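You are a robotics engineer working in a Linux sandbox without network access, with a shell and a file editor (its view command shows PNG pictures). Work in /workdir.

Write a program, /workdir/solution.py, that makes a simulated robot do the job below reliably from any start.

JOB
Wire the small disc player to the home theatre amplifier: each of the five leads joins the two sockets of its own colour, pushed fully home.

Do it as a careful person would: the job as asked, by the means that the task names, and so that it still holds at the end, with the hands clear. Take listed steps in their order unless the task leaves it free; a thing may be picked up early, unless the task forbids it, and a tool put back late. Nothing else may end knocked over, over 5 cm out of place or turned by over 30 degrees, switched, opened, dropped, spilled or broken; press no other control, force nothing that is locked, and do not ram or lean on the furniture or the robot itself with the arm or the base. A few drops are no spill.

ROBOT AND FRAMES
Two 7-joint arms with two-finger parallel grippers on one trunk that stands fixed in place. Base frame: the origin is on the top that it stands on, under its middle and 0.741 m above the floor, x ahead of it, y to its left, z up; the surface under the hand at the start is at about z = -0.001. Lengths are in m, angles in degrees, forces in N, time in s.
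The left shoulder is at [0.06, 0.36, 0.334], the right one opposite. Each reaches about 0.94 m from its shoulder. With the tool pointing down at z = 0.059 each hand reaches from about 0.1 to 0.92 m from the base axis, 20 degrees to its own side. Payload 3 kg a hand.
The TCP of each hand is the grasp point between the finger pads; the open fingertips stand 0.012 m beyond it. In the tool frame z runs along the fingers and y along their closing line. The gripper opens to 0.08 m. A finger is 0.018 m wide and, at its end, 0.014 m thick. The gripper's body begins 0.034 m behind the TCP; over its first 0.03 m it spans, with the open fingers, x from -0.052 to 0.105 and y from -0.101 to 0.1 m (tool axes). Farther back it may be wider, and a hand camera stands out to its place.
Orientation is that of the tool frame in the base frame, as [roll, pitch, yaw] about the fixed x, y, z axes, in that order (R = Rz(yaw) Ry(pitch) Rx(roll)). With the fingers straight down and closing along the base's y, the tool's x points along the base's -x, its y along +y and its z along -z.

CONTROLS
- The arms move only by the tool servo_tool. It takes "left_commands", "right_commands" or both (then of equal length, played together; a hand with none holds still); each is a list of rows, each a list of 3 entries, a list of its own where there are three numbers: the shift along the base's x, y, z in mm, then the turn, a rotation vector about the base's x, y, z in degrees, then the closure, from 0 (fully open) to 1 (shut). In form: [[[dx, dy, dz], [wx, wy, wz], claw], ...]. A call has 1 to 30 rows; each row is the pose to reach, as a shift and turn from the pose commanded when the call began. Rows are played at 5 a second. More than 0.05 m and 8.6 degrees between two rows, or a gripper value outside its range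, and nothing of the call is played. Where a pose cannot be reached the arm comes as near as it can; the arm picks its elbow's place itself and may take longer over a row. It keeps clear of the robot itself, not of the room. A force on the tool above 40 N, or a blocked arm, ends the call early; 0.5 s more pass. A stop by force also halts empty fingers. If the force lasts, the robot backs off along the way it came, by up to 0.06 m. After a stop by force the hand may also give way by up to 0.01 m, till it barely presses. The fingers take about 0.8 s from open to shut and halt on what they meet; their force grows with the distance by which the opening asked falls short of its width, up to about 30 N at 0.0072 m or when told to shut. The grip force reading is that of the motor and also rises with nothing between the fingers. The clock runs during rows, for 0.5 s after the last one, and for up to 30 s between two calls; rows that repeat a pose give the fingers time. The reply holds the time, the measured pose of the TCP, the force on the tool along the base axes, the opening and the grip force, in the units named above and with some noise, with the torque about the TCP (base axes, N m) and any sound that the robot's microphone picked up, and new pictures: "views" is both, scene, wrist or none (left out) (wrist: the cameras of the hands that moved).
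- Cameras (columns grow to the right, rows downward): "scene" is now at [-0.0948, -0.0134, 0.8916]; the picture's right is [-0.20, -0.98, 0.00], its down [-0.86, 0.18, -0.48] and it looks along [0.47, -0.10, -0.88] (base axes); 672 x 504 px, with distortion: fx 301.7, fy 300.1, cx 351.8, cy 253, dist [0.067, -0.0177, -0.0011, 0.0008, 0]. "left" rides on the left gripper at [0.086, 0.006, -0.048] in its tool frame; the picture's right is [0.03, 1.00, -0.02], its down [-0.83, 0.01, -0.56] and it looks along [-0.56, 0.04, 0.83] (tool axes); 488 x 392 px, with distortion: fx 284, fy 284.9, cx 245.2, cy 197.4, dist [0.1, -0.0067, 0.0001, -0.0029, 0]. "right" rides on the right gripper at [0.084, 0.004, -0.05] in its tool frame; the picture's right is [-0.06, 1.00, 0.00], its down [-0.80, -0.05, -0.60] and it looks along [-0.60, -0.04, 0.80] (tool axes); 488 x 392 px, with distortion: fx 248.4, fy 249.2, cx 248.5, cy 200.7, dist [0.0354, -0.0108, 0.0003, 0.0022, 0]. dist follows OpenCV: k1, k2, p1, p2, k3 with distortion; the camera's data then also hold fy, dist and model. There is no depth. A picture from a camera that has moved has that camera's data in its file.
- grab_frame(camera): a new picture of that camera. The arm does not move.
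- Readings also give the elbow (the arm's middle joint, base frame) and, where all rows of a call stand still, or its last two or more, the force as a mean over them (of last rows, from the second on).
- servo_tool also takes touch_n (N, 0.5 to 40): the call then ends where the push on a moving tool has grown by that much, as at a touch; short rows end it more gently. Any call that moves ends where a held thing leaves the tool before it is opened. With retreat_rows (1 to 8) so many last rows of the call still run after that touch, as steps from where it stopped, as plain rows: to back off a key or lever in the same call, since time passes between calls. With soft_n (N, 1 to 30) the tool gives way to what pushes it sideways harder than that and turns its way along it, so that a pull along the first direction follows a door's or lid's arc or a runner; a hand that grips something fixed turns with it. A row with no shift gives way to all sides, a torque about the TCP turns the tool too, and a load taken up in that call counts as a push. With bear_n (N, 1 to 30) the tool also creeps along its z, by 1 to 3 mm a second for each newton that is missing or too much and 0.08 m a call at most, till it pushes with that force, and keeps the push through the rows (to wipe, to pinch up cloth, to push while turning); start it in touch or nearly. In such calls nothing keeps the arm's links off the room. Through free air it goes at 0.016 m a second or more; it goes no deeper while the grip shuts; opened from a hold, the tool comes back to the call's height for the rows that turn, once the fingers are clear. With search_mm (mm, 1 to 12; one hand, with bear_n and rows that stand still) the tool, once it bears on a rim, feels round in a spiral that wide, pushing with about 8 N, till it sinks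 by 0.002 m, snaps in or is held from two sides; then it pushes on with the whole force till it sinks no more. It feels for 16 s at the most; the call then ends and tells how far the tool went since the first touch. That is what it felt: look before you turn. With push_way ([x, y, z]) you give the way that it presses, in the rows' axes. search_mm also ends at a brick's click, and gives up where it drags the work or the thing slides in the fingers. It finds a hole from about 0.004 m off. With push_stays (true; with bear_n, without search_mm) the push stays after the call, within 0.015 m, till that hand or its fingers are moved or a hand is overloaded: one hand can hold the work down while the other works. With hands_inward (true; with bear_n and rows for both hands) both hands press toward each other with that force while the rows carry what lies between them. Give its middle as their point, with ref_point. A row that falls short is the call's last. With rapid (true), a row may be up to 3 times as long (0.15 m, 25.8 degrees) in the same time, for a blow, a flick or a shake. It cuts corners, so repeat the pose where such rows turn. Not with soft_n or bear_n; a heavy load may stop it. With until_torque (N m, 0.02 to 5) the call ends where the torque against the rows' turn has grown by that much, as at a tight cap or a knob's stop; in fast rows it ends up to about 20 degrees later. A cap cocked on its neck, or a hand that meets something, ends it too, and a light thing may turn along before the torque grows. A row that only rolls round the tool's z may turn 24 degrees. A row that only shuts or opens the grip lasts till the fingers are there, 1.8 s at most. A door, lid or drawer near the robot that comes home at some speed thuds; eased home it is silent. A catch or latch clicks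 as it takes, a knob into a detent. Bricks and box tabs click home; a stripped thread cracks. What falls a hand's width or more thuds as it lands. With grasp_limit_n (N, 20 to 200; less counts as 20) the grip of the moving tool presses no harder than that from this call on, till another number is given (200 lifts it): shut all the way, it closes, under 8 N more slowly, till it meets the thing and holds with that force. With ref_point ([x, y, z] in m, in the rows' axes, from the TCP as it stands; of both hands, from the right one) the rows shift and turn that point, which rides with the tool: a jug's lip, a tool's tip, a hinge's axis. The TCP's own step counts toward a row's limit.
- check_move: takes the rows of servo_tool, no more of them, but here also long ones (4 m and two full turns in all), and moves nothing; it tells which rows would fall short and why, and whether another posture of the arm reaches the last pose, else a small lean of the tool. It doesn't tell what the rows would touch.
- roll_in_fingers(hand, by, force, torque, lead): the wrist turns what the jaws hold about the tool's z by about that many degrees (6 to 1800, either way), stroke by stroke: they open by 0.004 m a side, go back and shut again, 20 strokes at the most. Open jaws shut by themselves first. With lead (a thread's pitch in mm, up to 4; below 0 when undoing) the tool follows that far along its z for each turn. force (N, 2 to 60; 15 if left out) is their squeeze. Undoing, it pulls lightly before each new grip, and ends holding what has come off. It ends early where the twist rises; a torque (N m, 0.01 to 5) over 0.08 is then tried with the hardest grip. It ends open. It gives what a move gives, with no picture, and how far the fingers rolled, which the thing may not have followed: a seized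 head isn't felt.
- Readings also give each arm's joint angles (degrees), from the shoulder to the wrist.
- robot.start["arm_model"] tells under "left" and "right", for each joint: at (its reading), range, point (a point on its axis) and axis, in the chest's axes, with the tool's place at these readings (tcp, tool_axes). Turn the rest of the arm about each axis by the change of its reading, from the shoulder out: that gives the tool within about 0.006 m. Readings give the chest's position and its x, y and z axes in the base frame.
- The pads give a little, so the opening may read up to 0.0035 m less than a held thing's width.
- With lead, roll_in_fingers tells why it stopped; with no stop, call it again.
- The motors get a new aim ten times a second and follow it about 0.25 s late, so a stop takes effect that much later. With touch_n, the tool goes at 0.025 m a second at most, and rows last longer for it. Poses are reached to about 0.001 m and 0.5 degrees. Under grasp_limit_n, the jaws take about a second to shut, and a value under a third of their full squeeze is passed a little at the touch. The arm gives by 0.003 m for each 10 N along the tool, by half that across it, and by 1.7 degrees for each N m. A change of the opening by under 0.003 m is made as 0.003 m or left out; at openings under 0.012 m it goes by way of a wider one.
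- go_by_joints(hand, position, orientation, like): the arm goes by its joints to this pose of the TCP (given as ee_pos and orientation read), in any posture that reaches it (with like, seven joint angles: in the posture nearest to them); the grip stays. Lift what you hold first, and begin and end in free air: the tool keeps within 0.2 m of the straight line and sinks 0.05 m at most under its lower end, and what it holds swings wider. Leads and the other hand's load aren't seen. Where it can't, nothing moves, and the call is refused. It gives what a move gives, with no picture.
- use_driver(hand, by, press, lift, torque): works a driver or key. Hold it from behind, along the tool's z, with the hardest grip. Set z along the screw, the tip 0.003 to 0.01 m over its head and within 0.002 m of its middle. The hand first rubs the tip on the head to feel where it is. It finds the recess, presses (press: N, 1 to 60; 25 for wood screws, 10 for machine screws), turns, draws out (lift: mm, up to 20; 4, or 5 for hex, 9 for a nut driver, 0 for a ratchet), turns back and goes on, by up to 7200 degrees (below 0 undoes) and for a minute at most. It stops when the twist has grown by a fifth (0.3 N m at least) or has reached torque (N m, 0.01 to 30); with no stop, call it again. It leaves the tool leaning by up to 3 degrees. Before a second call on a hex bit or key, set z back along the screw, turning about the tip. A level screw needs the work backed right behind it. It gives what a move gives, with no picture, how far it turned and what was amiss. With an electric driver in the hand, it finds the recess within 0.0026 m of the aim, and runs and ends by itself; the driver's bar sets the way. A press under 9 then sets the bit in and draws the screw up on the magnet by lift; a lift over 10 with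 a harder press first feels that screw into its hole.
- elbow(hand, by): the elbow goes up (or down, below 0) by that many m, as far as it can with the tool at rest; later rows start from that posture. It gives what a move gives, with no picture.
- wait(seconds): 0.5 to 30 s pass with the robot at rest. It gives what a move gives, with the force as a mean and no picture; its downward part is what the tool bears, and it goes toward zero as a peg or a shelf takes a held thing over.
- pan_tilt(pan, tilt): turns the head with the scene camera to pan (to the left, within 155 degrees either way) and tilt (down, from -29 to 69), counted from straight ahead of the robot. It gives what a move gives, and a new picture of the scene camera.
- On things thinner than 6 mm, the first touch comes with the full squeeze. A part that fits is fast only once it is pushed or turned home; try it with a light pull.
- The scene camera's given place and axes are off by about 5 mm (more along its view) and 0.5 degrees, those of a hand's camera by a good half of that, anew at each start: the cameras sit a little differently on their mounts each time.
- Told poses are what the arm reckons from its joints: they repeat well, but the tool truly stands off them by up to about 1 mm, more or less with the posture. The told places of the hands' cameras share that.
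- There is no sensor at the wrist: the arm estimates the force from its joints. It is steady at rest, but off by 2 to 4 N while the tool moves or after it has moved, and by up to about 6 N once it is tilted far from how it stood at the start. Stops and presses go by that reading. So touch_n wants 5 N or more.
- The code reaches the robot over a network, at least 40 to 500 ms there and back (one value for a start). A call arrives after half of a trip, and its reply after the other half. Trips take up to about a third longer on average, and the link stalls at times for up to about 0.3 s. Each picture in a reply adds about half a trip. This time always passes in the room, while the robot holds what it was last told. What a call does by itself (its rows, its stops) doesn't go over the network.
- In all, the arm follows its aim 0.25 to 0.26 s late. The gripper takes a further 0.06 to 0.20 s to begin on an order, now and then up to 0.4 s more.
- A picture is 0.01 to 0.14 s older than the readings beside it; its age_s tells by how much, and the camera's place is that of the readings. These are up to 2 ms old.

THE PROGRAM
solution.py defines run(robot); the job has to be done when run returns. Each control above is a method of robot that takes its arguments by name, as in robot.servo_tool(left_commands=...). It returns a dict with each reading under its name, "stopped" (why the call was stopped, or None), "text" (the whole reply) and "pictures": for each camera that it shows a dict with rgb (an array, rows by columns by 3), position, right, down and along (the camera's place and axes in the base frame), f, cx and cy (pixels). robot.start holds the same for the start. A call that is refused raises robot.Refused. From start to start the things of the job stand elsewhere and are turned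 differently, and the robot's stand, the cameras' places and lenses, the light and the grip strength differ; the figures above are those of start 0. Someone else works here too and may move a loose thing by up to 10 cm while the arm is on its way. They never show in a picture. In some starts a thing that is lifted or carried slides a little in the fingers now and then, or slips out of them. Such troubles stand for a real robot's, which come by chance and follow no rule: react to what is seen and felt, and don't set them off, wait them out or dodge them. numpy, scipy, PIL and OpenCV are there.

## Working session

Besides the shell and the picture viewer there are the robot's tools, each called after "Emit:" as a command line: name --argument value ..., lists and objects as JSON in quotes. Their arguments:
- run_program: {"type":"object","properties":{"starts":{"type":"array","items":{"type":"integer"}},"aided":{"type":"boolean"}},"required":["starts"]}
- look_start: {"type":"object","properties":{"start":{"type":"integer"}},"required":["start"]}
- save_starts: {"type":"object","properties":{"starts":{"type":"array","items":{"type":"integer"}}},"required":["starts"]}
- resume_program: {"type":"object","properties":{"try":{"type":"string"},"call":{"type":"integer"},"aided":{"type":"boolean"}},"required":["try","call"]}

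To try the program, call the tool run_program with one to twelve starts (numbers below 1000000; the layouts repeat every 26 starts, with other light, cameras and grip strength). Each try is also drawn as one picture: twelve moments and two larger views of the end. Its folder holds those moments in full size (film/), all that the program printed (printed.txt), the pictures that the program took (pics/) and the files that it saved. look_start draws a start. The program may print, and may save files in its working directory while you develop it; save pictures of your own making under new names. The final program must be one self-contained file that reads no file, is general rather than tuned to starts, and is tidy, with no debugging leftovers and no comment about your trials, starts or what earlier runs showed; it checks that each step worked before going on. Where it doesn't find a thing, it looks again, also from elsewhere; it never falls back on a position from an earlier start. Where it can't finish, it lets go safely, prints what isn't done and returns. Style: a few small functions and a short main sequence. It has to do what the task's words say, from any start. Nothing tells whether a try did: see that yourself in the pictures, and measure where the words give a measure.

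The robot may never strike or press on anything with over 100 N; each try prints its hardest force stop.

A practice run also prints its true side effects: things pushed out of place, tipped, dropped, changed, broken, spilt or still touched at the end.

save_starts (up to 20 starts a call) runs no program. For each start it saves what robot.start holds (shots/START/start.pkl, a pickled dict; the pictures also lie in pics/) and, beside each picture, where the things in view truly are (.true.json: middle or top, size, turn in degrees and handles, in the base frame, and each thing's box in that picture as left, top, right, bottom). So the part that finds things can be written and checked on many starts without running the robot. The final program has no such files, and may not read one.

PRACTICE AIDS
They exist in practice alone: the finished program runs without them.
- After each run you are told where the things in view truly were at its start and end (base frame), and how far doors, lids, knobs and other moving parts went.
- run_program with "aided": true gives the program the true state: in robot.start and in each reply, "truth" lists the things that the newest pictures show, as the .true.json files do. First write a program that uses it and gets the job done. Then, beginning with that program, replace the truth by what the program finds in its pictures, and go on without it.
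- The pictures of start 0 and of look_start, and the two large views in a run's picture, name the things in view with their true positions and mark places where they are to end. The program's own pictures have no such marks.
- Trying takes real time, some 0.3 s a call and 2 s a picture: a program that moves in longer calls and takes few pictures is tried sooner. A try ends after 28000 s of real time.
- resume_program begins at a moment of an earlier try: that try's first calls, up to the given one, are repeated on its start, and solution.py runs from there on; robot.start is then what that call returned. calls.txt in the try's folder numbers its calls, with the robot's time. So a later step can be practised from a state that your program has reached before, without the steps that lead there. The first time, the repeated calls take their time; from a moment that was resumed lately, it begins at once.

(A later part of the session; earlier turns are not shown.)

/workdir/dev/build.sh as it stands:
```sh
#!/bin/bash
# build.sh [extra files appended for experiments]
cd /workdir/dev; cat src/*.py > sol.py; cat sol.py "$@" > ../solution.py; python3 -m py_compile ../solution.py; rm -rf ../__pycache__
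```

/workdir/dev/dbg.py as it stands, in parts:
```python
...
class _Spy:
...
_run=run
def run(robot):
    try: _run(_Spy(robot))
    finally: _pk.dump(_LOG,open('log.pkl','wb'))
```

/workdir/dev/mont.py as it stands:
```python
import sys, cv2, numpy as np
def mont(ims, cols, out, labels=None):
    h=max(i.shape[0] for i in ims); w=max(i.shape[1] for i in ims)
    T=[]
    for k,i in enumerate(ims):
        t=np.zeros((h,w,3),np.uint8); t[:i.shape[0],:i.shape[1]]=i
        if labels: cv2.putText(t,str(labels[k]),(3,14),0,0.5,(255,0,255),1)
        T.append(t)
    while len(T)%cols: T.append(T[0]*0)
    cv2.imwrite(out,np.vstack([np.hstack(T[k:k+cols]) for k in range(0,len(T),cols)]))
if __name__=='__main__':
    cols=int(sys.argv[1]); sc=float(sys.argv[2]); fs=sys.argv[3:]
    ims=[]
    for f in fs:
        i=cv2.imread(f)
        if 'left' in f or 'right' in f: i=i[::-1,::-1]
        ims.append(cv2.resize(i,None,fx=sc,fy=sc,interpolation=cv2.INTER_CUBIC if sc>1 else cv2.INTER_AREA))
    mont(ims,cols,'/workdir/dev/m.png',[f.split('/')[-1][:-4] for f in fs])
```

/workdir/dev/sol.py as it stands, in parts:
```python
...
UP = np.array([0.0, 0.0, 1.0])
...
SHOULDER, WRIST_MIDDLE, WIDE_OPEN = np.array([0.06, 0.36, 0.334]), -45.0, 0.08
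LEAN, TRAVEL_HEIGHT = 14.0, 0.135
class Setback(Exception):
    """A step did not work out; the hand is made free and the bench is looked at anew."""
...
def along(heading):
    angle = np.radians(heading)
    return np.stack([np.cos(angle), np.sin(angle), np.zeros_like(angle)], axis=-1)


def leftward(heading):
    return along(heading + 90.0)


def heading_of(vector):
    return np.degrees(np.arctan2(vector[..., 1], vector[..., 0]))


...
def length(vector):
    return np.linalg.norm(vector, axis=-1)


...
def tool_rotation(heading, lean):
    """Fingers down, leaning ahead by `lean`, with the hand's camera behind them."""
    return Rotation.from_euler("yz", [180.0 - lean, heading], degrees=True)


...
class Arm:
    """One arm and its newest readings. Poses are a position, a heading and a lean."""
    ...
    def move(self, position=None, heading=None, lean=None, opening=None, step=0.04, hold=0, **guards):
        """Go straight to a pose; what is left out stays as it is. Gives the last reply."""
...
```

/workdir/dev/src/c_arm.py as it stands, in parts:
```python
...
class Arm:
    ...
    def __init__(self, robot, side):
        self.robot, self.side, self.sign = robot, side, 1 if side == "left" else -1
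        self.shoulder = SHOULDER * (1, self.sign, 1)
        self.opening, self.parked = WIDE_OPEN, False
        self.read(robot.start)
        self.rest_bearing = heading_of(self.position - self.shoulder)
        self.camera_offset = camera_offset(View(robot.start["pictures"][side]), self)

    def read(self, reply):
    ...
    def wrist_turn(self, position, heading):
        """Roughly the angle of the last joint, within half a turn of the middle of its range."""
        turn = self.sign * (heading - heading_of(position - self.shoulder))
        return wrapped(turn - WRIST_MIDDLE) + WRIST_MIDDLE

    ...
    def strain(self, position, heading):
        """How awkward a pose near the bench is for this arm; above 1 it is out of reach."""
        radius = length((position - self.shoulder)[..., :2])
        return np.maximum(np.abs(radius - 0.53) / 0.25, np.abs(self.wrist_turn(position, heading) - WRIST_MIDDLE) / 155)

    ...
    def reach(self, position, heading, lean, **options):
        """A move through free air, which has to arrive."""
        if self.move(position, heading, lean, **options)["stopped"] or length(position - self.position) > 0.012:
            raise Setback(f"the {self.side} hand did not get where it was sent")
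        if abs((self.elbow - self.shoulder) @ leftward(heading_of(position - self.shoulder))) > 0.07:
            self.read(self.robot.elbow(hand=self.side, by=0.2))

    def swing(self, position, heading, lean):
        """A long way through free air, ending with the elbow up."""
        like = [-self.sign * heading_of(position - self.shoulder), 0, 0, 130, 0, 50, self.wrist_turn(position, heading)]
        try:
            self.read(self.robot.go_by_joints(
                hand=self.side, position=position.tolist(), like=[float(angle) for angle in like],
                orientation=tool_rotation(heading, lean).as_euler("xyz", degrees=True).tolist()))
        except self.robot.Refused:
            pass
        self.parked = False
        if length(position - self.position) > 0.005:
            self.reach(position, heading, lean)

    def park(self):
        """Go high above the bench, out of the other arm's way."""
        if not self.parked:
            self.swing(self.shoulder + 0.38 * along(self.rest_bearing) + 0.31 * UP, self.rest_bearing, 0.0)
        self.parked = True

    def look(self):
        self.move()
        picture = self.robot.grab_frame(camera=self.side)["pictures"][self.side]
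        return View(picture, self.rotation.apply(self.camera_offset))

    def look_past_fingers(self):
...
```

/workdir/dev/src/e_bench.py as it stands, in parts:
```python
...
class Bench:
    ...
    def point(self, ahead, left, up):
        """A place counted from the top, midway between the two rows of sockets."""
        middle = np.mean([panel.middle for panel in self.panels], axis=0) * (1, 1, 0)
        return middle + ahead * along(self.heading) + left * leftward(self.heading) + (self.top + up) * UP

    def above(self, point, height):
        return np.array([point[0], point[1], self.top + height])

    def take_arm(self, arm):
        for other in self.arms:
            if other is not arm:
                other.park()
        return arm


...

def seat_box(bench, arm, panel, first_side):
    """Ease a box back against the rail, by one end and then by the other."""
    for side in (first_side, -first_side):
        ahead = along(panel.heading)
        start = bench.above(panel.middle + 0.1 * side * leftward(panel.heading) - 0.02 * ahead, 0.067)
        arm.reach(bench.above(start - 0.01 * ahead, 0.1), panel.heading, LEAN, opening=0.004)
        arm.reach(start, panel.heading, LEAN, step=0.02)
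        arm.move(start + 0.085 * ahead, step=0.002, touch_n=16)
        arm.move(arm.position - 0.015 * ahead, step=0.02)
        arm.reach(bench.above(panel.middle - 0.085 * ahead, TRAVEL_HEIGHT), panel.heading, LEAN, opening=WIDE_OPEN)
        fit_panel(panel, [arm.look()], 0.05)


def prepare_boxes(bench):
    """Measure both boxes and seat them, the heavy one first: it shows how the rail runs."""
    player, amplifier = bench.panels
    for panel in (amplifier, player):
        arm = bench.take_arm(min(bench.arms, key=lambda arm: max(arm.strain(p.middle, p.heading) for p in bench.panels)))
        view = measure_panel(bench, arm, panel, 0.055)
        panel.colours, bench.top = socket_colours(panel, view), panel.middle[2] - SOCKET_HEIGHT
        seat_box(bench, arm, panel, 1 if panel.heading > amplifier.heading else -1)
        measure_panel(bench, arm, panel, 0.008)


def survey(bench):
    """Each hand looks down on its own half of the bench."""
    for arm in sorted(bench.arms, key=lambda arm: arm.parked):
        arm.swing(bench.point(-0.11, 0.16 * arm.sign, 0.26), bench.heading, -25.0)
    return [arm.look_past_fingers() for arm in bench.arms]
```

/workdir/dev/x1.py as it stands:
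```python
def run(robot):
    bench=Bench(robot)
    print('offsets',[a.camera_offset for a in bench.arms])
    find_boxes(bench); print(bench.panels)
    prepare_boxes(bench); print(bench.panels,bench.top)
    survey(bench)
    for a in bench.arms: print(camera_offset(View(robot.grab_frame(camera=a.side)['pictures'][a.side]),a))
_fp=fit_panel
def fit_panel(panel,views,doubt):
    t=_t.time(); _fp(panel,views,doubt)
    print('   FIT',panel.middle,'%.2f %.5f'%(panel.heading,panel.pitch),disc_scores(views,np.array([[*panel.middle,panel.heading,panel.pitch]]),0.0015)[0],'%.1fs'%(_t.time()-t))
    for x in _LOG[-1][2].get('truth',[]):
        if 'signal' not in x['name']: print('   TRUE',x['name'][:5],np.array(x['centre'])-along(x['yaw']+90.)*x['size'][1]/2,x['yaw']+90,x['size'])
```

View /workdir/dev/m.png

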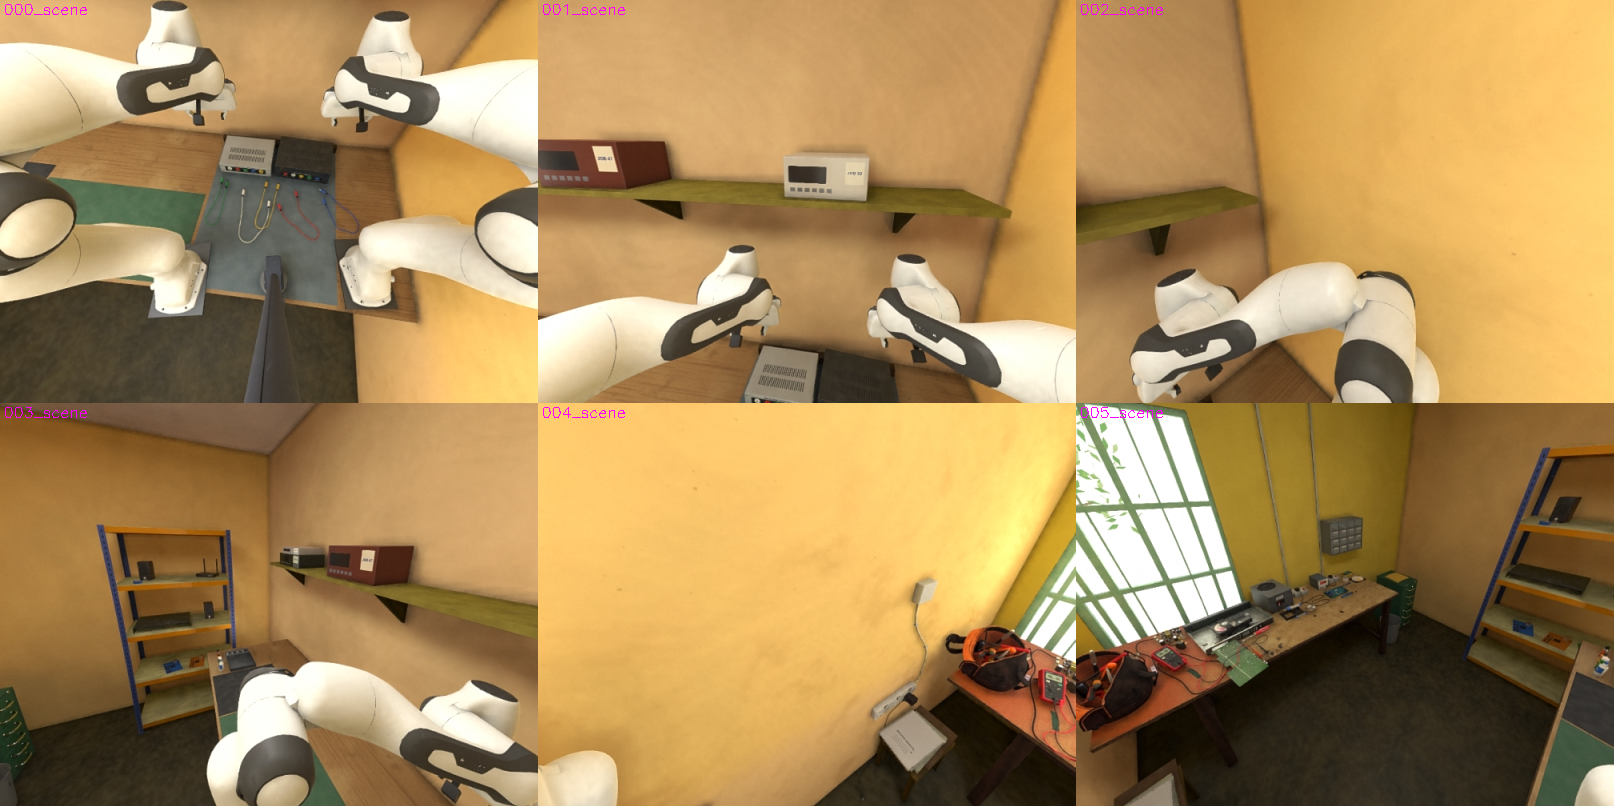

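```bash
cd /workdir/dev; python3 - <<'E'
p='/workdir/dev/src/c_arm.py'; s=open(p).read()
s=s.replace("        self.rest_bearing = heading_of(self.position - self.shoulder)\n","")
a=s.index('    def swing'); b=s.index('    def look(')
s=s[:a]+'''    def swing(self, position, heading, lean):
        """A long way through free air, ending with the elbow up."""
        like = [-self.sign * heading_of(position - self.shoulder), 0, 0, 130, 0, 50, self.wrist_turn(position, heading)]
        orientation = tool_rotation(heading, lean).as_euler("xyz", degrees=True)
        self.parked = False
        try:
            reply = self.robot.go_by_joints(hand=self.side, position=position.tolist(),
                                            orientation=orientation.tolist(), like=np.array(like).tolist())
        except self.robot.Refused:
            return self.reach(position, heading, lean)
        if self.read(reply)["stopped"]:
            raise Setback(f"the {self.side} arm was stopped on its way")

    def park(self, toward):
        """Hold the hand level: above the other arm's wrist, below any shelf."""
        bearing = heading_of(toward - self.shoulder)
        if not self.parked:
            self.swing(self.shoulder + 0.53 * along(bearing) + 0.25 * UP, bearing, 75.0)
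        self.parked = True

'''+s[b:]
s=s.replace('''        radius = length((position - self.shoulder)[..., :2])
        return np.maximum(np.abs(radius - 0.53) / 0.25,''','''        radius = length((position - 0.05 * along(heading) - self.shoulder)[..., :2])
        return np.maximum(np.abs(radius - 0.53) / 0.24,''')
open(p,'w').write(s)
p='/workdir/dev/src/e_bench.py'; s=open(p).read()
s=s.replace("other.park()","other.park(self.point(0, 0.2 * other.sign, 0))")
a=s.index('def survey')
s=s[:a]+'''def raise_hands(bench):
    """Each hand goes to look down on its own half of the bench."""
    for arm in sorted(bench.arms, key=lambda arm: arm.parked):
        arm.swing(bench.point(-0.11, 0.16 * arm.sign, 0.26), bench.heading, -25.0)


def survey(bench):
    raise_hands(bench)
    return [arm.look_past_fingers() for arm in bench.arms]


'''
open(p,'w').write(s)
E
sed -i 's/    prepare_boxes(bench);/    raise_hands(bench); prepare_boxes(bench);/' x1.py
python3 - <<'E'
p='/workdir/dev/dbg.py'; s=open(p).read()
s=s.replace("""    try: _run(_Spy(robot))
    finally: _pk.dump(_LOG,open('log.pkl','wb'))""","""    import sys
    out=sys.stdout; sys.stdout=open('log.txt','w',buffering=1)
    try: _run(_Spy(robot))
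    finally:
        _pk.dump(_LOG,open('log.pkl','wb')); sys.stdout.close(); sys.stdout=out
        print(''.join(l for l in open('log.txt') if l[0] not in '# ')[-1500:])""")
open(p,'w').write(s)
E
sed -i "s/print(bench.panels)/print(' ',bench.panels)/; s/print(bench.panels,bench.top)/print(' ',bench.panels,bench.top)/" x1.py
./build.sh x1.py dbg.py
```

```text
(no output)
```

Emit:
run_program --starts '[1,3,16]' --aided true

```text
start 1: the program ran to its end; ended at 63 s after 63 calls; force stops 1, the hardest at 59 N; side effects: none; picture: runs/012_start1/film.png
truly, at the start (base frame, m): green signal lead middle [0.333, 0.255, -0.006]; green signal plug middle [0.47, 0.243, -0.003], turned 83.0 degrees; green signal plug middle [0.448, 0.217, -0.003], turned 82.0 degrees; white signal lead middle [0.245, 0.099, -0.005]; white signal plug middle [0.4, 0.136, -0.003], turned 86.0 degrees; white signal plug middle [0.336, 0.016, -0.003], turned 87.0 degrees; yellow signal lead middle [0.309, 0.03, -0.006]; yellow signal plug middle [0.441, 0.026, -0.003], turned 76.0 degrees; yellow signal plug middle [0.427, -0.03, -0.003], turned 76.0 degrees; red signal lead middle [0.242, -0.131, -0.006]; red signal plug middle [0.319, -0.033, -0.003], turned 110.0 degrees; red signal plug middle [0.386, -0.116, -0.003], turned 98.0 degrees; blue signal lead middle [0.266, -0.315, -0.006]; blue signal plug middle [0.342, -0.245, -0.003], turned 107.0 degrees; blue signal plug middle [0.394, -0.245, -0.003], turned 143.0 degrees; home theatre amplifier middle [0.549, -0.162, 0.04], turned -102.0 degrees
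truly, at the end (base frame, m): green signal lead middle [0.333, 0.255, -0.006]; green signal plug middle [0.47, 0.243, -0.003], turned 83.0 degrees; green signal plug middle [0.448, 0.217, -0.003], turned 82.0 degrees; white signal lead middle [0.245, 0.099, -0.005]; white signal plug middle [0.4, 0.136, -0.003], turned 86.0 degrees; white signal plug middle [0.336, 0.016, -0.003], turned 87.0 degrees; yellow signal lead middle [0.309, 0.03, -0.006]; yellow signal plug middle [0.441, 0.026, -0.003], turned 76.0 degrees; yellow signal plug middle [0.427, -0.03, -0.003], turned 76.0 degrees; red signal lead middle [0.242, -0.131, -0.006]; red signal plug middle [0.319, -0.033, -0.003], turned 110.0 degrees; red signal plug middle [0.386, -0.116, -0.003], turned 98.0 degrees; blue signal lead middle [0.266, -0.315, -0.006]; blue signal plug middle [0.342, -0.245, -0.003], turned 107.0 degrees; blue signal plug middle [0.394, -0.245, -0.003], turned 143.0 degrees; home theatre amplifier middle [0.556, -0.163, 0.04], turned -99.0 degrees
offsets [array([-0.0022,  0.0009, -0.0021]), array([-0.0033,  0.002 ,  0.0054])]
[-0.0025  0.0009 -0.0021]
[-0.0034  0.0023  0.0056]

start 3: the program ran to its end; ended at 88 s after 67 calls; force stops 0; side effects: none; picture: runs/012_start3/film.png
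truly, at the start (base frame, m): green signal lead middle [0.204, -0.106, -0.003]; green signal plug middle [0.209, 0.017, -0.002], turned 177.0 degrees; green signal plug middle [0.255, 0.016, -0.002], turned 149.0 degrees; white signal lead middle [0.231, -0.128, -0.003]; white signal plug middle [0.321, -0.026, -0.002], turned 124.0 degrees; white signal plug middle [0.35, -0.076, -0.002], turned 121.0 degrees; yellow signal lead middle [0.319, -0.268, -0.004]; yellow signal plug middle [0.364, -0.143, -0.002], turned 148.0 degrees; yellow signal plug middle [0.414, -0.174, -0.002], turned 148.0 degrees; red signal lead middle [0.347, -0.286, 0.0]; red signal plug middle [0.487, -0.208, -0.002], turned 105.0 degrees; red signal plug middle [0.454, -0.332, -0.002], turned 104.0 degrees; blue signal lead middle [0.425, -0.396, -0.005]; blue signal plug middle [0.555, -0.36, -0.002], turned 108.0 degrees; blue signal plug middle [0.549, -0.394, -0.002], turned 99.0 degrees; home theatre amplifier middle [0.612, -0.167, 0.041], turned -54.0 degrees
truly, at the end (base frame, m): green signal lead middle [0.204, -0.106, -0.003]; green signal plug middle [0.209, 0.017, -0.002], turned 177.0 degrees; green signal plug middle [0.255, 0.016, -0.002], turned 149.0 degrees; white signal lead middle [0.231, -0.128, -0.003]; white signal plug middle [0.321, -0.026, -0.002], turned 124.0 degrees; white signal plug middle [0.35, -0.076, -0.002], turned 121.0 degrees; yellow signal lead middle [0.319, -0.268, -0.004]; yellow signal plug middle [0.364, -0.143, -0.002], turned 148.0 degrees; yellow signal plug middle [0.414, -0.174, -0.002], turned 148.0 degrees; red signal lead middle [0.347, -0.286, 0.0]; red signal plug middle [0.487, -0.208, -0.002], turned 105.0 degrees; red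 signal plug middle [0.454, -0.332, -0.002], turned 104.0 degrees; blue signal lead middle [0.425, -0.396, -0.005]; blue signal plug middle [0.555, -0.36, -0.002], turned 108.0 degrees; blue signal plug middle [0.549, -0.394, -0.002], turned 99.0 degrees; home theatre amplifier middle [0.616, -0.164, 0.041], turned -56.0 degrees
offsets [array([-0.0005, -0.003 ,  0.0046]), array([ 0.0022,  0.0015, -0.0006])]
[-0.0001 -0.0031  0.0048]
[ 0.0021  0.0017 -0.0007]

start 16: the program ran to its end; ended at 65 s after 63 calls; force stops 1, the hardest at 40 N; side effects: none; picture: runs/012_start16/film.png
truly, at the start (base frame, m): green signal lead middle [0.22, 0.195, -0.005]; green signal plug middle [0.353, 0.183, -0.002], turned 53.0 degrees; green signal plug middle [0.322, 0.122, -0.002], turned 97.0 degrees; white signal lead middle [0.239, 0.022, -0.005]; white signal plug middle [0.368, 0.094, -0.002], turned 115.0 degrees; white signal plug middle [0.362, -0.013, -0.002], turned 95.0 degrees; yellow signal lead middle [0.265, -0.124, -0.005]; yellow signal plug middle [0.392, -0.131, -0.002], turned 104.0 degrees; yellow signal plug middle [0.388, -0.154, -0.002], turned 91.0 degrees; red signal lead middle [0.326, -0.195, -0.005]; red signal plug middle [0.458, -0.165, -0.002], turned 82.0 degrees; red signal plug middle [0.451, -0.223, -0.002], turned 82.0 degrees; blue signal lead middle [0.298, -0.313, -0.005]; blue signal plug middle [0.427, -0.283, -0.002], turned 102.0 degrees; blue signal plug middle [0.421, -0.38, -0.002], turned 71.0 degrees; small disc player middle [0.529, 0.112, 0.026], turned -95.0 degrees
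truly, at the end (base frame, m): green signal lead middle [0.22, 0.195, -0.005]; green signal plug middle [0.353, 0.183, -0.002], turned 53.0 degrees; green signal plug middle [0.322, 0.122, -0.002], turned 97.0 degrees; white signal lead middle [0.239, 0.022, -0.005]; white signal plug middle [0.368, 0.094, -0.002], turned 115.0 degrees; white signal plug middle [0.362, -0.013, -0.002], turned 95.0 degrees; yellow signal lead middle [0.265, -0.124, -0.005]; yellow signal plug middle [0.392, -0.131, -0.002], turned 104.0 degrees; yellow signal plug middle [0.388, -0.154, -0.002], turned 91.0 degrees; red signal lead middle [0.326, -0.195, -0.005]; red signal plug middle [0.458, -0.165, -0.002], turned 82.0 degrees; red signal plug middle [0.451, -0.223, -0.002], turned 82.0 degrees; blue signal lead middle [0.298, -0.313, -0.005]; blue signal plug middle [0.427, -0.283, -0.002], turned 102.0 degrees; blue signal plug middle [0.421, -0.38, -0.002], turned 71.0 degrees; small disc player middle [0.545, 0.112, 0.026], turned -93.0 degrees
offsets [array([ 0.0003, -0.0002, -0.0008]), array([ 0.0018,  0.0005, -0.0048])]
[ 0.0008 -0.0002 -0.001 ]
[ 0.0018  0.0004 -0.0046]
```

```bash
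cd /workdir; grep -v "grab_frame\|/look" runs/012_start1/log.txt | sed 's/prepare_boxes.//' | cut -c1-230; grep  "FIT\|TRUE\|stopped\|elbow" runs/012_start16/log.txt runs/012_start3/log.txt -h | sed 's/prepare_boxes.//' | cut -c1-230
```

```text
#0  start r t0.0 p[0.4526, -0.2637, 0.3681] o[180.0, 0.0, 180.0] F[0.0, 0.0, 0.0] g0.08  
offsets [array([-0.0022,  0.0009, -0.0021]), array([-0.0033,  0.002 ,  0.0054])]
  [Panel(middle=array([0.51 , 0.095, 0.036]), heading=np.float64(-6.75), pitch=0.039, colours=(), filled=set()), Panel(middle=array([ 0.4645, -0.1375,  0.036 ]), heading=np.float64(-10.125), pitch=0.039, colours=(), filled=set())]
#1 raise_hands/swing go_by l t1.8 p[0.4022, 0.1529, 0.26] o[-179.9, -24.9, 171.3] F[-0.3, -0.5, 0.3] g0.08  
#2 raise_hands/swing go_by r t3.5 p[0.3551, -0.1633, 0.2597] o[-179.9, -24.8, 171.7] F[-0.5, -0.9, 1.5] g0.08  
#3 take_arm/park/swing go_by r t6.2 p[0.5596, -0.1831, 0.5841] o[-179.6, 74.9, -160.2] F[1.3, -5.7, 1.2] g0.08  
#4 measure_panel/swing go_by l t8.2 p[0.3744, -0.1567, 0.1347] o[179.7, 13.9, 169.9] F[0.5, 1.0, -0.2] g0.08  
#7 measure_panel/reach servo l t10.0 p[0.3868, -0.0884, 0.1351] o[-179.8, 14.1, 169.9] F[1.1, -0.1, -0.1] g0.08  
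   FIT [ 0.4574 -0.143   0.0328] -11.89 0.03816 [1.3126 1.5202 1.4628 1.0489 1.1415] 0.2s
   TRUE home  [ 0.46   -0.1431  0.04  ] -12.0 [0.259, 0.182, 0.096]
#10 seat_box/reach servo l t12.4 p[0.4074, -0.2349, 0.0935] o[-179.9, 13.7, 168.3] F[1.0, 1.7, 0.4] g0.0032  
#11 seat_box/reach servo l t13.4 p[0.4176, -0.2365, 0.0596] o[180.0, 14.2, 167.7] F[1.5, 1.0, -0.7] g0.0032  
#12 seat_box servo l t17.0 p[0.4377, -0.245, 0.0608] o[-179.8, 13.9, 167.9] F[0.2, 1.5, 0.5] g0.0032  stopped in row 16 (left hand): the force on the tool passed its limit at 59 N (the readings are from after the stop); the comman
#13 seat_box servo l t17.7 p[0.4233, -0.2409, 0.0601] o[-179.8, 14.0, 167.7] F[1.3, 2.0, 0.5] g0.0032  
#14 seat_box/reach servo l t19.5 p[0.3735, -0.1261, 0.1277] o[-180.0, 13.9, 168.2] F[1.0, 0.6, 0.1] g0.08  
   FIT [ 0.4629 -0.1485  0.0327] -8.98 0.03816 [1.3444 1.5953 1.5252 1.088  1.2131] 0.1s
   TRUE home  [ 0.4661 -0.1488  0.04  ] -9.0 [0.259, 0.182, 0.096]
#17 seat_box/reach servo l t21.6 p[0.4487, -0.0446, 0.0923] o[-179.7, 13.9, 170.8] F[0.8, 0.0, 0.2] g0.004  
#18 seat_box/reach servo l t22.6 p[0.4589, -0.0468, 0.0604] o[179.7, 13.9, 171.2] F[0.5, 0.6, 0.3] g0.004  
#19 seat_box servo l t25.2 p[0.4703, -0.0491, 0.0588] o[179.7, 13.8, 171.2] F[0.1, 1.2, 0.1] g0.004  stopped in row 11 (left hand): the force on the tool changed by as much as was asked; the commanded pose now lies on the row's li
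#20 seat_box servo l t26.0 p[0.4553, -0.0459, 0.0599] o[179.7, 14.0, 171.2] F[-0.1, 0.7, 0.0] g0.004  
#21 seat_box/reach servo l t27.3 p[0.3791, -0.1358, 0.1283] o[-179.8, 14.3, 171.3] F[0.7, 2.6, -0.9] g0.0796  
   FIT [ 0.4629 -0.1492  0.0326] -9.04 0.03816 [1.3134 1.5795 1.5121 1.0716 1.1869] 0.1s
   TRUE home  [ 0.4661 -0.1488  0.04  ] -9.0 [0.259, 0.182, 0.096]
#24 measure_panel/reach servo l t29.0 p[0.3732, -0.1708, 0.1275] o[179.8, 14.0, 170.8] F[1.8, 1.5, -0.2] g0.0796  
#27 measure_panel/reach servo l t30.8 p[0.3842, -0.1008, 0.1281] o[-179.9, 14.1, 170.8] F[1.8, 1.4, 0.3] g0.0796  
   FIT [ 0.4643 -0.1491  0.0315] -9.11 0.03849 [1.3596 1.6064 1.5151 1.1109 1.221 ] 0.1s
   TRUE home  [ 0.4661 -0.1488  0.04  ] -9.0 [0.259, 0.182, 0.096]
#30 measure_panel/reach servo l t33.4 p[0.4215, 0.0703, 0.1276] o[-179.9, 13.9, 173.3] F[1.3, 0.6, -2.4] g0.0796  
#33 measure_panel/reach servo l t35.3 p[0.4299, 0.1399, 0.1278] o[-179.8, 14.0, 173.3] F[1.6, 0.9, -1.0] g0.0796  
   FIT [0.5022 0.126  0.0318] -8.39 0.03839 [1.7472 1.4726 1.2377 1.3067 1.5921] 0.3s
   TRUE small [0.5041 0.1272 0.025 ] -9.0 [0.25, 0.182, 0.067]
#36 seat_box/reach servo l t37.6 p[0.4879, 0.2294, 0.0919] o[-179.7, 13.8, 172.0] F[1.6, 0.7, 0.0] g0.0048  
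#37 seat_box/reach servo l t38.6 p[0.4971, 0.2276, 0.0587] o[179.6, 14.1, 171.4] F[0.5, 0.6, 0.3] g0.0048  
#38 seat_box servo l t41.6 p[0.5113, 0.2257, 0.058] o[179.3, 13.5, 171.0] F[0.1, 1.4, 0.0] g0.0048  stopped in row 13 (left hand): the force on the tool changed by as much as was asked; the commanded pose now lies on the row's lin
#39 seat_box servo l t42.4 p[0.4971, 0.228, 0.0595] o[179.8, 14.2, 171.1] F[1.6, 0.9, -1.0] g0.0048  
#40 seat_box/reach servo l t43.8 p[0.4187, 0.1387, 0.1257] o[179.5, 13.9, 171.9] F[1.0, 0.6, -0.8] g0.0796  
   FIT [0.5047 0.1273 0.032 ] -9.44 0.03839 [1.7187 1.4359 1.1822 1.2613 1.5538] 0.1s
   TRUE small [0.5074 0.1288 0.025 ] -10.0 [0.25, 0.182, 0.067]
#43 seat_box/reach servo l t45.9 p[0.4577, 0.0332, 0.0921] o[180.0, 14.0, 170.9] F[0.4, 0.3, 0.7] g0.0048  
#44 seat_box/reach servo l t46.8 p[0.469, 0.0325, 0.0583] o[-179.9, 14.0, 170.4] F[1.9, 1.2, 0.0] g0.0048  
#45 seat_box servo l t49.8 p[0.4822, 0.0302, 0.0578] o[-179.8, 13.7, 170.5] F[-1.1, 1.8, 0.5] g0.0048  stopped in row 12 (left hand): the force on the tool changed by as much as was asked; the commanded pose now lies on the row's 
#46 seat_box servo l t50.5 p[0.4675, 0.0317, 0.0586] o[-179.9, 14.3, 170.4] F[0.8, 1.9, -0.7] g0.0048  
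#47 seat_box/reach servo l t52.0 p[0.4211, 0.1417, 0.1271] o[-179.8, 14.0, 170.3] F[1.3, 1.1, -0.2] g0.0796  
   FIT [0.5063 0.1252 0.032 ] -8.30 0.03839 [1.7163 1.417  1.1736 1.2315 1.542 ] 0.1s
   TRUE small [0.5091 0.1262 0.025 ] -9.0 [0.25, 0.182, 0.067]
#50 measure_panel/reach servo l t53.7 p[0.4171, 0.1031, 0.1261] o[180.0, 13.9, 171.9] F[0.7, 1.0, -0.5] g0.0796  
#53 measure_panel/reach servo l t55.5 p[0.4273, 0.172, 0.1271] o[-179.8, 14.0, 171.7] F[1.9, 0.0, -0.5] g0.0796  
   FIT [0.5062 0.125  0.0323] -8.43 0.03830 [1.7463 1.4598 1.2386 1.2821 1.5927] 0.1s
   TRUE small [0.5091 0.1262 0.025 ] -9.0 [0.25, 0.182, 0.067]
  [Panel(middle=array([0.5062, 0.125 , 0.0323]), heading=np.float64(-8.426250000000001), pitch=np.float64(0.03830249999999998), colours=('white', 'red', 'green', 'blue', 'yellow'), filled=set()), Panel(middle=array([ 0.4643, -0.14
#56 survey/raise_hands/swing go_by l t58.8 p[0.4011, 0.1626, 0.2517] o[179.9, -24.9, 171.2] F[-0.3, -0.4, -1.0] g0.0796  
#57 survey/raise_hands/swing go_by r t61.6 p[0.3517, -0.153, 0.2518] o[-179.8, -24.8, 171.3] F[-0.1, -0.2, 1.2] g0.08  
[-0.0025  0.0009 -0.0021]
[-0.0034  0.0023  0.0056]
   FIT [ 0.5377 -0.1976  0.033 ] 10.43 0.03783 [1.3304 1.5524 1.4685 0.9663 0.9613] 0.2s
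   TRUE home  [ 0.5384 -0.1966  0.04  ] 10.0 [0.255, 0.18, 0.095]
#12 seat_box servo r t16.7 p[0.5485, -0.297, 0.0589] o[180.0, 13.8, -169.8] F[-1.4, 0.2, -0.5] g0.0039  stopped in row 11 (right hand): the force on the tool changed by as much as was asked; the commanded pose now lies on the row'
   FIT [ 0.5398 -0.1985  0.0331] 11.28 0.03783 [1.4239 1.6304 1.5267 1.0136 1.0003] 0.1s
   TRUE home  [ 0.5407 -0.1982  0.04  ] 11.0 [0.255, 0.18, 0.095]
#19 seat_box servo r t24.7 p[0.5133, -0.1012, 0.0587] o[180.0, 13.6, -168.4] F[-0.6, 1.6, -0.3] g0.0032  stopped in row 12 (right hand): the force on the tool changed by as much as was asked; the commanded pose now lies on the row
   FIT [ 0.5408 -0.1973  0.0331] 10.57 0.03783 [1.4512 1.6712 1.5643 1.0511 1.0401] 0.1s
   TRUE home  [ 0.5424 -0.1966  0.04  ] 10.0 [0.255, 0.18, 0.095]
   FIT [ 0.5407 -0.1972  0.0333] 10.44 0.03769 [1.3859 1.6125 1.5165 1.0174 1.0032] 0.1s
   TRUE home  [ 0.5424 -0.1966  0.04  ] 10.0 [0.255, 0.18, 0.095]
   FIT [0.4369 0.1202 0.033 ] -4.59 0.03771 [1.6328 1.3548 1.1155 1.1606 1.5355] 0.2s
   TRUE small [0.4393 0.1198 0.026 ] -5.0 [0.246, 0.18, 0.066]
#38 seat_box servo r t43.7 p[0.4358, 0.0211, 0.0607] o[-179.8, 13.7, 175.5] F[0.2, 1.0, 0.9] g0.0044  stopped in row 17 (right hand): the force on the tool changed by as much as was asked; the commanded pose now lies on the row's 
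   FIT [0.4473 0.1132 0.0334] -0.30 0.03771 [1.6552 1.3673 1.0901 1.2209 1.5341] 0.1s
   TRUE small [0.45   0.1136 0.026 ] -1.0 [0.246, 0.18, 0.066]
#45 seat_box servo r t52.0 p[0.4476, 0.2144, 0.0593] o[180.0, 13.8, 179.4] F[0.4, 2.2, -0.2] g0.0039  stopped in row 13 (right hand): the force on the tool passed its limit at 40 N (the readings are from after the stop); the comma
   FIT [0.4532 0.117  0.0331] -2.74 0.03771 [1.6288 1.3453 1.1012 1.203  1.5376] 0.1s
   TRUE small [0.4551 0.1167 0.026 ] -3.0 [0.246, 0.18, 0.066]
   FIT [0.4531 0.117  0.0331] -2.90 0.03770 [1.6312 1.3452 1.0862 1.198  1.5279] 0.1s
   TRUE small [0.4551 0.1167 0.026 ] -3.0 [0.246, 0.18, 0.066]
   FIT [ 0.5343 -0.2237  0.0345] 36.80 0.03907 [1.1375 1.4418 1.3315 0.9095 0.9758] 0.2s
   TRUE home  [ 0.5364 -0.222   0.041 ] 36.0 [0.265, 0.187, 0.098]
#12 seat_box servo r t20.9 p[0.5869, -0.3096, 0.0611] o[180.0, 13.7, -143.3] F[1.0, -1.0, 0.4] g0.0046  stopped in row 11 (right hand): the force on the tool changed by as much as was asked; the commanded pose now lies on the row'
   FIT [ 0.5345 -0.2238  0.0345] 36.99 0.03907 [1.2487 1.5343 1.4124 0.9971 1.0471] 0.1s
   TRUE home  [ 0.5373 -0.2233  0.041 ] 37.0 [0.265, 0.187, 0.098]
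#19 seat_box servo r t30.9 p[0.4721, -0.1441, 0.0601] o[179.6, 13.5, -143.2] F[0.5, 0.6, 0.1] g0.0046  stopped in row 14 (right hand): the force on the tool changed by as much as was asked; the commanded pose now lies on the row's
   FIT [ 0.5364 -0.2186  0.0346] 34.76 0.03907 [1.2099 1.5116 1.4021 0.9773 1.041 ] 0.1s
   TRUE home  [ 0.5385 -0.2163  0.041 ] 34.0 [0.265, 0.187, 0.098]
   FIT [ 0.5377 -0.2174  0.0336] 34.74 0.03934 [1.2091 1.5376 1.4278 0.9991 1.0513] 0.1s
   TRUE home  [ 0.5385 -0.2163  0.041 ] 34.0 [0.265, 0.187, 0.098]
#34 measure_panel/reach elbow r t46.0 p[0.2859, -0.0238, 0.1295] o[-179.9, 14.3, -144.7] F[-0.2, 1.0, 1.6] g0.0798  
   FIT [0.3547 0.0208 0.0341] 34.22 0.03921 [1.6021 1.2657 1.0446 1.1104 1.2859] 0.2s
   TRUE small [0.3565 0.0217 0.027 ] 34.0 [0.256, 0.187, 0.069]
#39 seat_box/reach elbow r t51.4 p[0.3947, -0.0741, 0.0609] o[-179.6, 13.9, -145.9] F[1.3, 0.0, 2.1] g0.0032  
#40 seat_box servo r t54.7 p[0.4113, -0.0639, 0.0613] o[-179.6, 13.7, -145.8] F[1.6, 0.0, 0.9] g0.0032  stopped in row 13 (right hand): the force on the tool changed by as much as was asked; the commanded pose now lies on the row'
#43 seat_box/reach elbow r t58.9 p[0.2844, -0.0276, 0.129] o[-179.8, 14.1, -145.4] F[1.5, 0.4, 0.4] g0.08  
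   FIT [0.3621 0.0213 0.0341] 36.55 0.03921 [1.6118 1.2712 1.0072 1.0807 1.2718] 0.1s
   TRUE small [0.3634 0.023  0.027 ] 36.0 [0.256, 0.187, 0.069]
#47 seat_box/reach elbow r t63.2 p[0.2785, 0.084, 0.0937] o[180.0, 13.8, -143.9] F[0.5, 0.0, 0.9] g0.0046  
#49 seat_box servo r t68.8 p[0.3038, 0.1038, 0.0617] o[179.9, 14.0, -143.4] F[1.2, 0.2, 1.1] g0.0046  stopped in row 15 (right hand): the force on the tool changed by as much as was asked; the commanded pose now lies on the row's 
   FIT [0.366  0.0297 0.034 ] 33.77 0.03921 [1.6097 1.2462 1.0221 1.1154 1.3208] 0.1s
   TRUE small [0.3676 0.0311 0.027 ] 33.0 [0.256, 0.187, 0.069]
   FIT [0.3657 0.0298 0.0344] 33.85 0.03913 [1.573  1.2261 0.996  1.0725 1.2939] 0.1s
   TRUE small [0.3676 0.0311 0.027 ] 33.0 [0.256, 0.187, 0.069]
```

```bash
cd /workdir/dev; ls ../runs/012_start16/pics | grep png | tr '\n' ' '; ls ../runs/012_start16/film; R=../runs/012_start16; python3 mont.py 3 1.0 $R/pics/000_left.png $(ls $R/pics/*png | tail -4 | head -2) $(ls ../runs/012_start1/pics/*png | tail -4 | head -2) ../runs/012_start1/pics/000_left.png;  grep "#3[6-9]\|#4[0-6]" $R/log.txt | cut -c1-330; tail -30 ../runs/009_start16/printed.txt | cut -c1-250
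```

```text
000_left.png 000_right.png 000_scene.png 007_right.png 010_right.png 019_right.png 027_right.png 030_right.png 034_right.png 038_right.png 041_right.png 049_right.png 058_right.png 061_right.png 064_right.png 069_left.png 071_right.png 072_left.png 073_right.png 00_0s.png
01_6s.png
02_13s.png
03_19s.png
04_25s.png
05_30s.png
06_35s.png
07_44s.png
08_49s.png
09_54s.png
10_61s.png
11_65s.png
#36 prepare_boxes/seat_box/reach servo r t38.8 p[0.3986, 0.0221, 0.0931] o[179.7, 13.9, 175.4] F[1.3, 2.2, 0.6] g0.0044  
#37 prepare_boxes/seat_box/reach servo r t39.7 p[0.4093, 0.0229, 0.0604] o[-179.7, 13.9, 175.5] F[-0.2, 2.6, -1.2] g0.0044  
#38 prepare_boxes/seat_box servo r t43.7 p[0.4358, 0.0211, 0.0607] o[-179.8, 13.7, 175.5] F[0.2, 1.0, 0.9] g0.0044  stopped in row 17 (right hand): the force on the tool changed by as much as was asked; the commanded pose now lies on the row's line, as far along as 
#39 prepare_boxes/seat_box servo r t44.4 p[0.4206, 0.0213, 0.0609] o[-179.8, 13.8, 175.5] F[1.4, 0.9, -0.4] g0.0044  
#40 prepare_boxes/seat_box/reach servo r t45.9 p[0.3512, 0.1277, 0.1272] o[-179.8, 14.2, 175.4] F[-0.3, 0.5, -1.2] g0.08  
#41 prepare_boxes/seat_box/look servo r t46.6 p[0.3515, 0.1276, 0.1272] o[-179.8, 14.1, 175.4] F[-0.3, 0.6, -1.1] g0.08  
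#42 grab_frame right
#43 prepare_boxes/seat_box/reach servo r t48.0 p[0.4181, 0.2131, 0.0935] o[179.9, 14.1, 179.6] F[-1.1, 2.2, -0.9] g0.0039  
#44 prepare_boxes/seat_box/reach servo r t48.9 p[0.4284, 0.2128, 0.0605] o[179.8, 14.1, 179.5] F[-0.7, 1.8, 0.1] g0.0039  
#45 prepare_boxes/seat_box servo r t52.0 p[0.4476, 0.2144, 0.0593] o[180.0, 13.8, 179.4] F[0.4, 2.2, -0.2] g0.0039  stopped in row 13 (right hand): the force on the tool passed its limit at 40 N (the readings are from after the stop); the commanded pose is now the m
#46 prepare_boxes/seat_box servo r t52.7 p[0.4329, 0.2143, 0.0598] o[179.9, 13.9, 179.4] F[1.2, 2.9, 0.2] g0.0039  
```

View /workdir/dev/m.png

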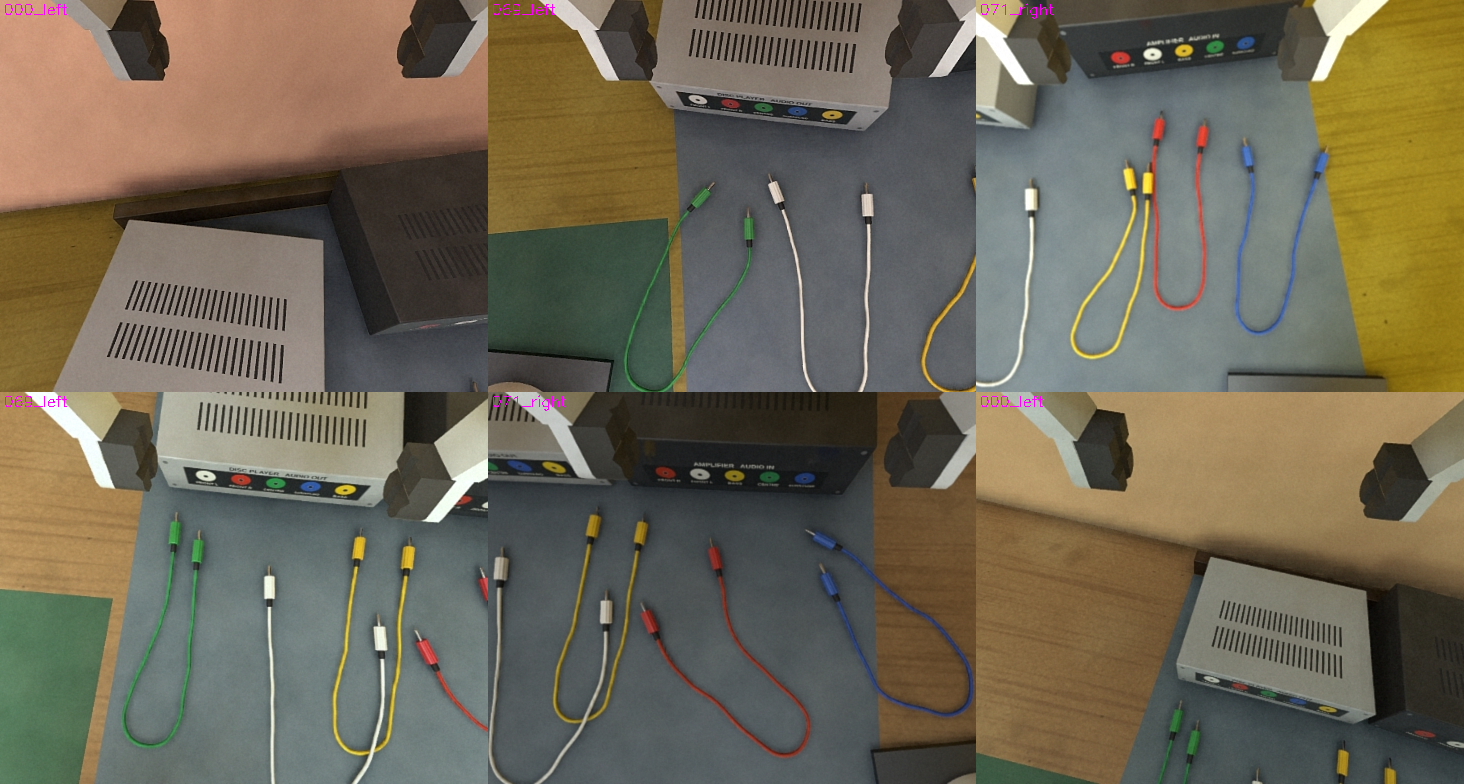

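```bash
cd /workdir/dev; cat > x3.py <<'E'
def camera_offset(v,a): return np.zeros(3)
class View:
    def __init__(s,*a): pass
def run(robot):
    robot.start['pictures']={'left':0,'right':0}
    arm=Arm(robot,'right'); arm.opening=0.004
    n=along(-4.6)
    def tr():
        r=robot.grab_frame(camera='right')
        print([(x['name'][:5],x['centre'],x['yaw']+90,x.get('tilt')) for x in r['truth'] if 'signal' not in x['name']])
    arm.move(arm.position+0.01*n)
    for k in range(16):
        r=arm.move(arm.position+0.005*n,step=0.001,touch_n=14)
        print(arm.position,arm.force,(r['stopped'] or '')[:80])
        if k%3==2: tr()
    tr()
E
./build.sh x3.py dbg.py
```

```text
(no output)
```

Emit:
resume_program --try "012_start16" --call 37 --aided true

```text
start 16: the program ran to its end; ended at 70 s after 23 calls; force stops 0; side effects: set player is still touched; picture: runs/013_start16/film.png
truly, at the start (base frame, m): green signal lead middle [0.22, 0.195, -0.005]; green signal plug middle [0.353, 0.183, -0.002], turned 53.0 degrees; green signal plug middle [0.322, 0.122, -0.002], turned 97.0 degrees; white signal lead middle [0.239, 0.022, -0.005]; white signal plug middle [0.368, 0.094, -0.002], turned 115.0 degrees; white signal plug middle [0.362, -0.013, -0.002], turned 95.0 degrees; yellow signal lead middle [0.265, -0.124, -0.005]; yellow signal plug middle [0.392, -0.131, -0.002], turned 104.0 degrees; yellow signal plug middle [0.388, -0.154, -0.002], turned 91.0 degrees; red signal lead middle [0.326, -0.195, -0.005]; red signal plug middle [0.458, -0.165, -0.002], turned 82.0 degrees; red signal plug middle [0.451, -0.223, -0.002], turned 82.0 degrees; blue signal lead middle [0.298, -0.313, -0.005]; blue signal plug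 middle [0.427, -0.283, -0.002], turned 102.0 degrees; blue signal plug middle [0.421, -0.38, -0.002], turned 71.0 degrees; small disc player middle [0.529, 0.112, 0.026], turned -95.0 degrees
truly, at the end (base frame, m): green signal lead middle [0.22, 0.195, -0.005]; green signal plug middle [0.353, 0.183, -0.002], turned 53.0 degrees; green signal plug middle [0.322, 0.122, -0.002], turned 97.0 degrees; white signal lead middle [0.239, 0.022, -0.005]; white signal plug middle [0.368, 0.094, -0.002], turned 115.0 degrees; white signal plug middle [0.362, -0.013, -0.002], turned 95.0 degrees; yellow signal lead middle [0.265, -0.124, -0.005]; yellow signal plug middle [0.392, -0.131, -0.002], turned 104.0 degrees; yellow signal plug middle [0.388, -0.154, -0.002], turned 91.0 degrees; red signal lead middle [0.326, -0.195, -0.005]; red signal plug middle [0.458, -0.165, -0.002], turned 82.0 degrees; red signal plug middle [0.451, -0.223, -0.002], turned 82.0 degrees; blue signal lead middle [0.298, -0.313, -0.005]; blue signal plug middle [0.427, -0.283, -0.002], turned 102.0 degrees; blue signal plug middle [0.421, -0.38, -0.002], turned 71.0 degrees; small disc player middle [0.563, 0.112, 0.026], turned -83.0 degrees
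[0.4221 0.0224 0.06  ] [-7.   1.6  0.3] 
[0.427  0.0218 0.0597] [-6.7  1.4  1.6] 
[0.4297 0.0211 0.0607] [-0.3  1.4 -0.9] stopped in row 6 (right hand): the force on the tool changed by as much as was a
[('small', [0.536, 0.111, 0.026], -2.0, 0)]
[0.4313 0.0215 0.0609] [ 0.   1.  -0.8] stopped in row 6 (right hand): the force on the tool changed by as much as was a
[0.4339 0.0216 0.0605] [-6.6 -0.1  1.8] 
[0.4362 0.0214 0.0609] [-1.2  2.2  0.5] stopped in row 6 (right hand): the force on the tool changed by as much as was a
[('small', [0.54, 0.111, 0.026], -1.0, 0)]
[0.4374 0.0217 0.0616] [-10.6   0.7   4.4] 
[0.4416 0.0215 0.0623] [-12.1   1.3   7.3] 
[0.4476 0.0205 0.0619] [-0.3  1.  -0.1] stopped in row 6 (right hand): the force on the tool changed by as much as was a
[('small', [0.547, 0.112, 0.026], 2.0, 0)]
[0.4501 0.0206 0.0619] [-9.5  0.5  4.4] 
[0.4533 0.0205 0.0628] [-13.3   0.1   7.2] 
[0.4575 0.02   0.0616] [0.5 1.1 0.5] stopped in row 6 (right hand): the force on the tool changed by as much as was a
[('small', [0.554, 0.112, 0.026], 4.0, 0)]
[0.4587 0.02   0.0609] [-10.2  -1.8   4.9] 
[0.4639 0.0199 0.0626] [-11.5  -2.2   6.8] 
[0.468  0.0198 0.0619] [-1.1  1.9  0.1] stopped in row 6 (right hand): the force on the tool changed by as much as was a
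[('small', [0.562, 0.112, 0.026], 7.0, 0)]
[0.4696 0.0196 0.0613] [-10.4  -0.8   4.3] 
[('small', [0.563, 0.112, 0.026], 7.0, 0)]
```

```bash
cd /workdir/dev; python3 - <<'E'
p='/workdir/dev/src/c_arm.py'; s=open(p).read()
s=s.replace('''    def swing(''','''    def press(self, direction, distance, force, step=0.001):
        """Creep on till something pushes back with that force. Gives the replies."""
        start, replies = self.position, []
        for _ in range(8):
            left, spare = distance - (self.position - start) @ direction, force + min(self.force @ direction, 0.0)
            if replies and (replies[-1]["stopped"] or left < 0.002 or spare < 4):
                break
            goal = self.position + min(left, 23.5 * step) * direction
            replies.append(self.move(goal, step=step, touch_n=max(spare, 5.0)))
        return replies

    def swing(''')
open(p,'w').write(s)
p='/workdir/dev/src/e_bench.py'; s=open(p).read()
a=s.index('def seat_box'); b=s.index('def prepare_boxes')
s=s[:a]+'''def seat_box(bench, arm, panel, first_side):
    """Ease a box back against the rail, by one end and then by the other."""
    for side in (first_side, -first_side):
        ahead = along(panel.heading)
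        start = bench.above(panel.middle + 2.75 * panel.pitch * side * leftward(panel.heading) - 0.018 * ahead, 0.05)
        arm.reach(bench.above(start - 0.012 * ahead, 0.09), panel.heading, 20.0, opening=0.004)
        arm.reach(start, panel.heading, 20.0, step=0.015)
        arm.press(ahead, 0.09, 17.0)
        arm.move(arm.position - 0.012 * ahead + 0.01 * UP, step=0.02)
        arm.reach(bench.above(panel.middle - 0.085 * ahead, TRAVEL_HEIGHT), panel.heading, LEAN)
        arm.move(opening=WIDE_OPEN)
        fit_panel(panel, [arm.look()], 0.05)


'''+s[b:]
open(p,'w').write(s)
E
./build.sh x1.py dbg.py
```

```text
(no output)
```

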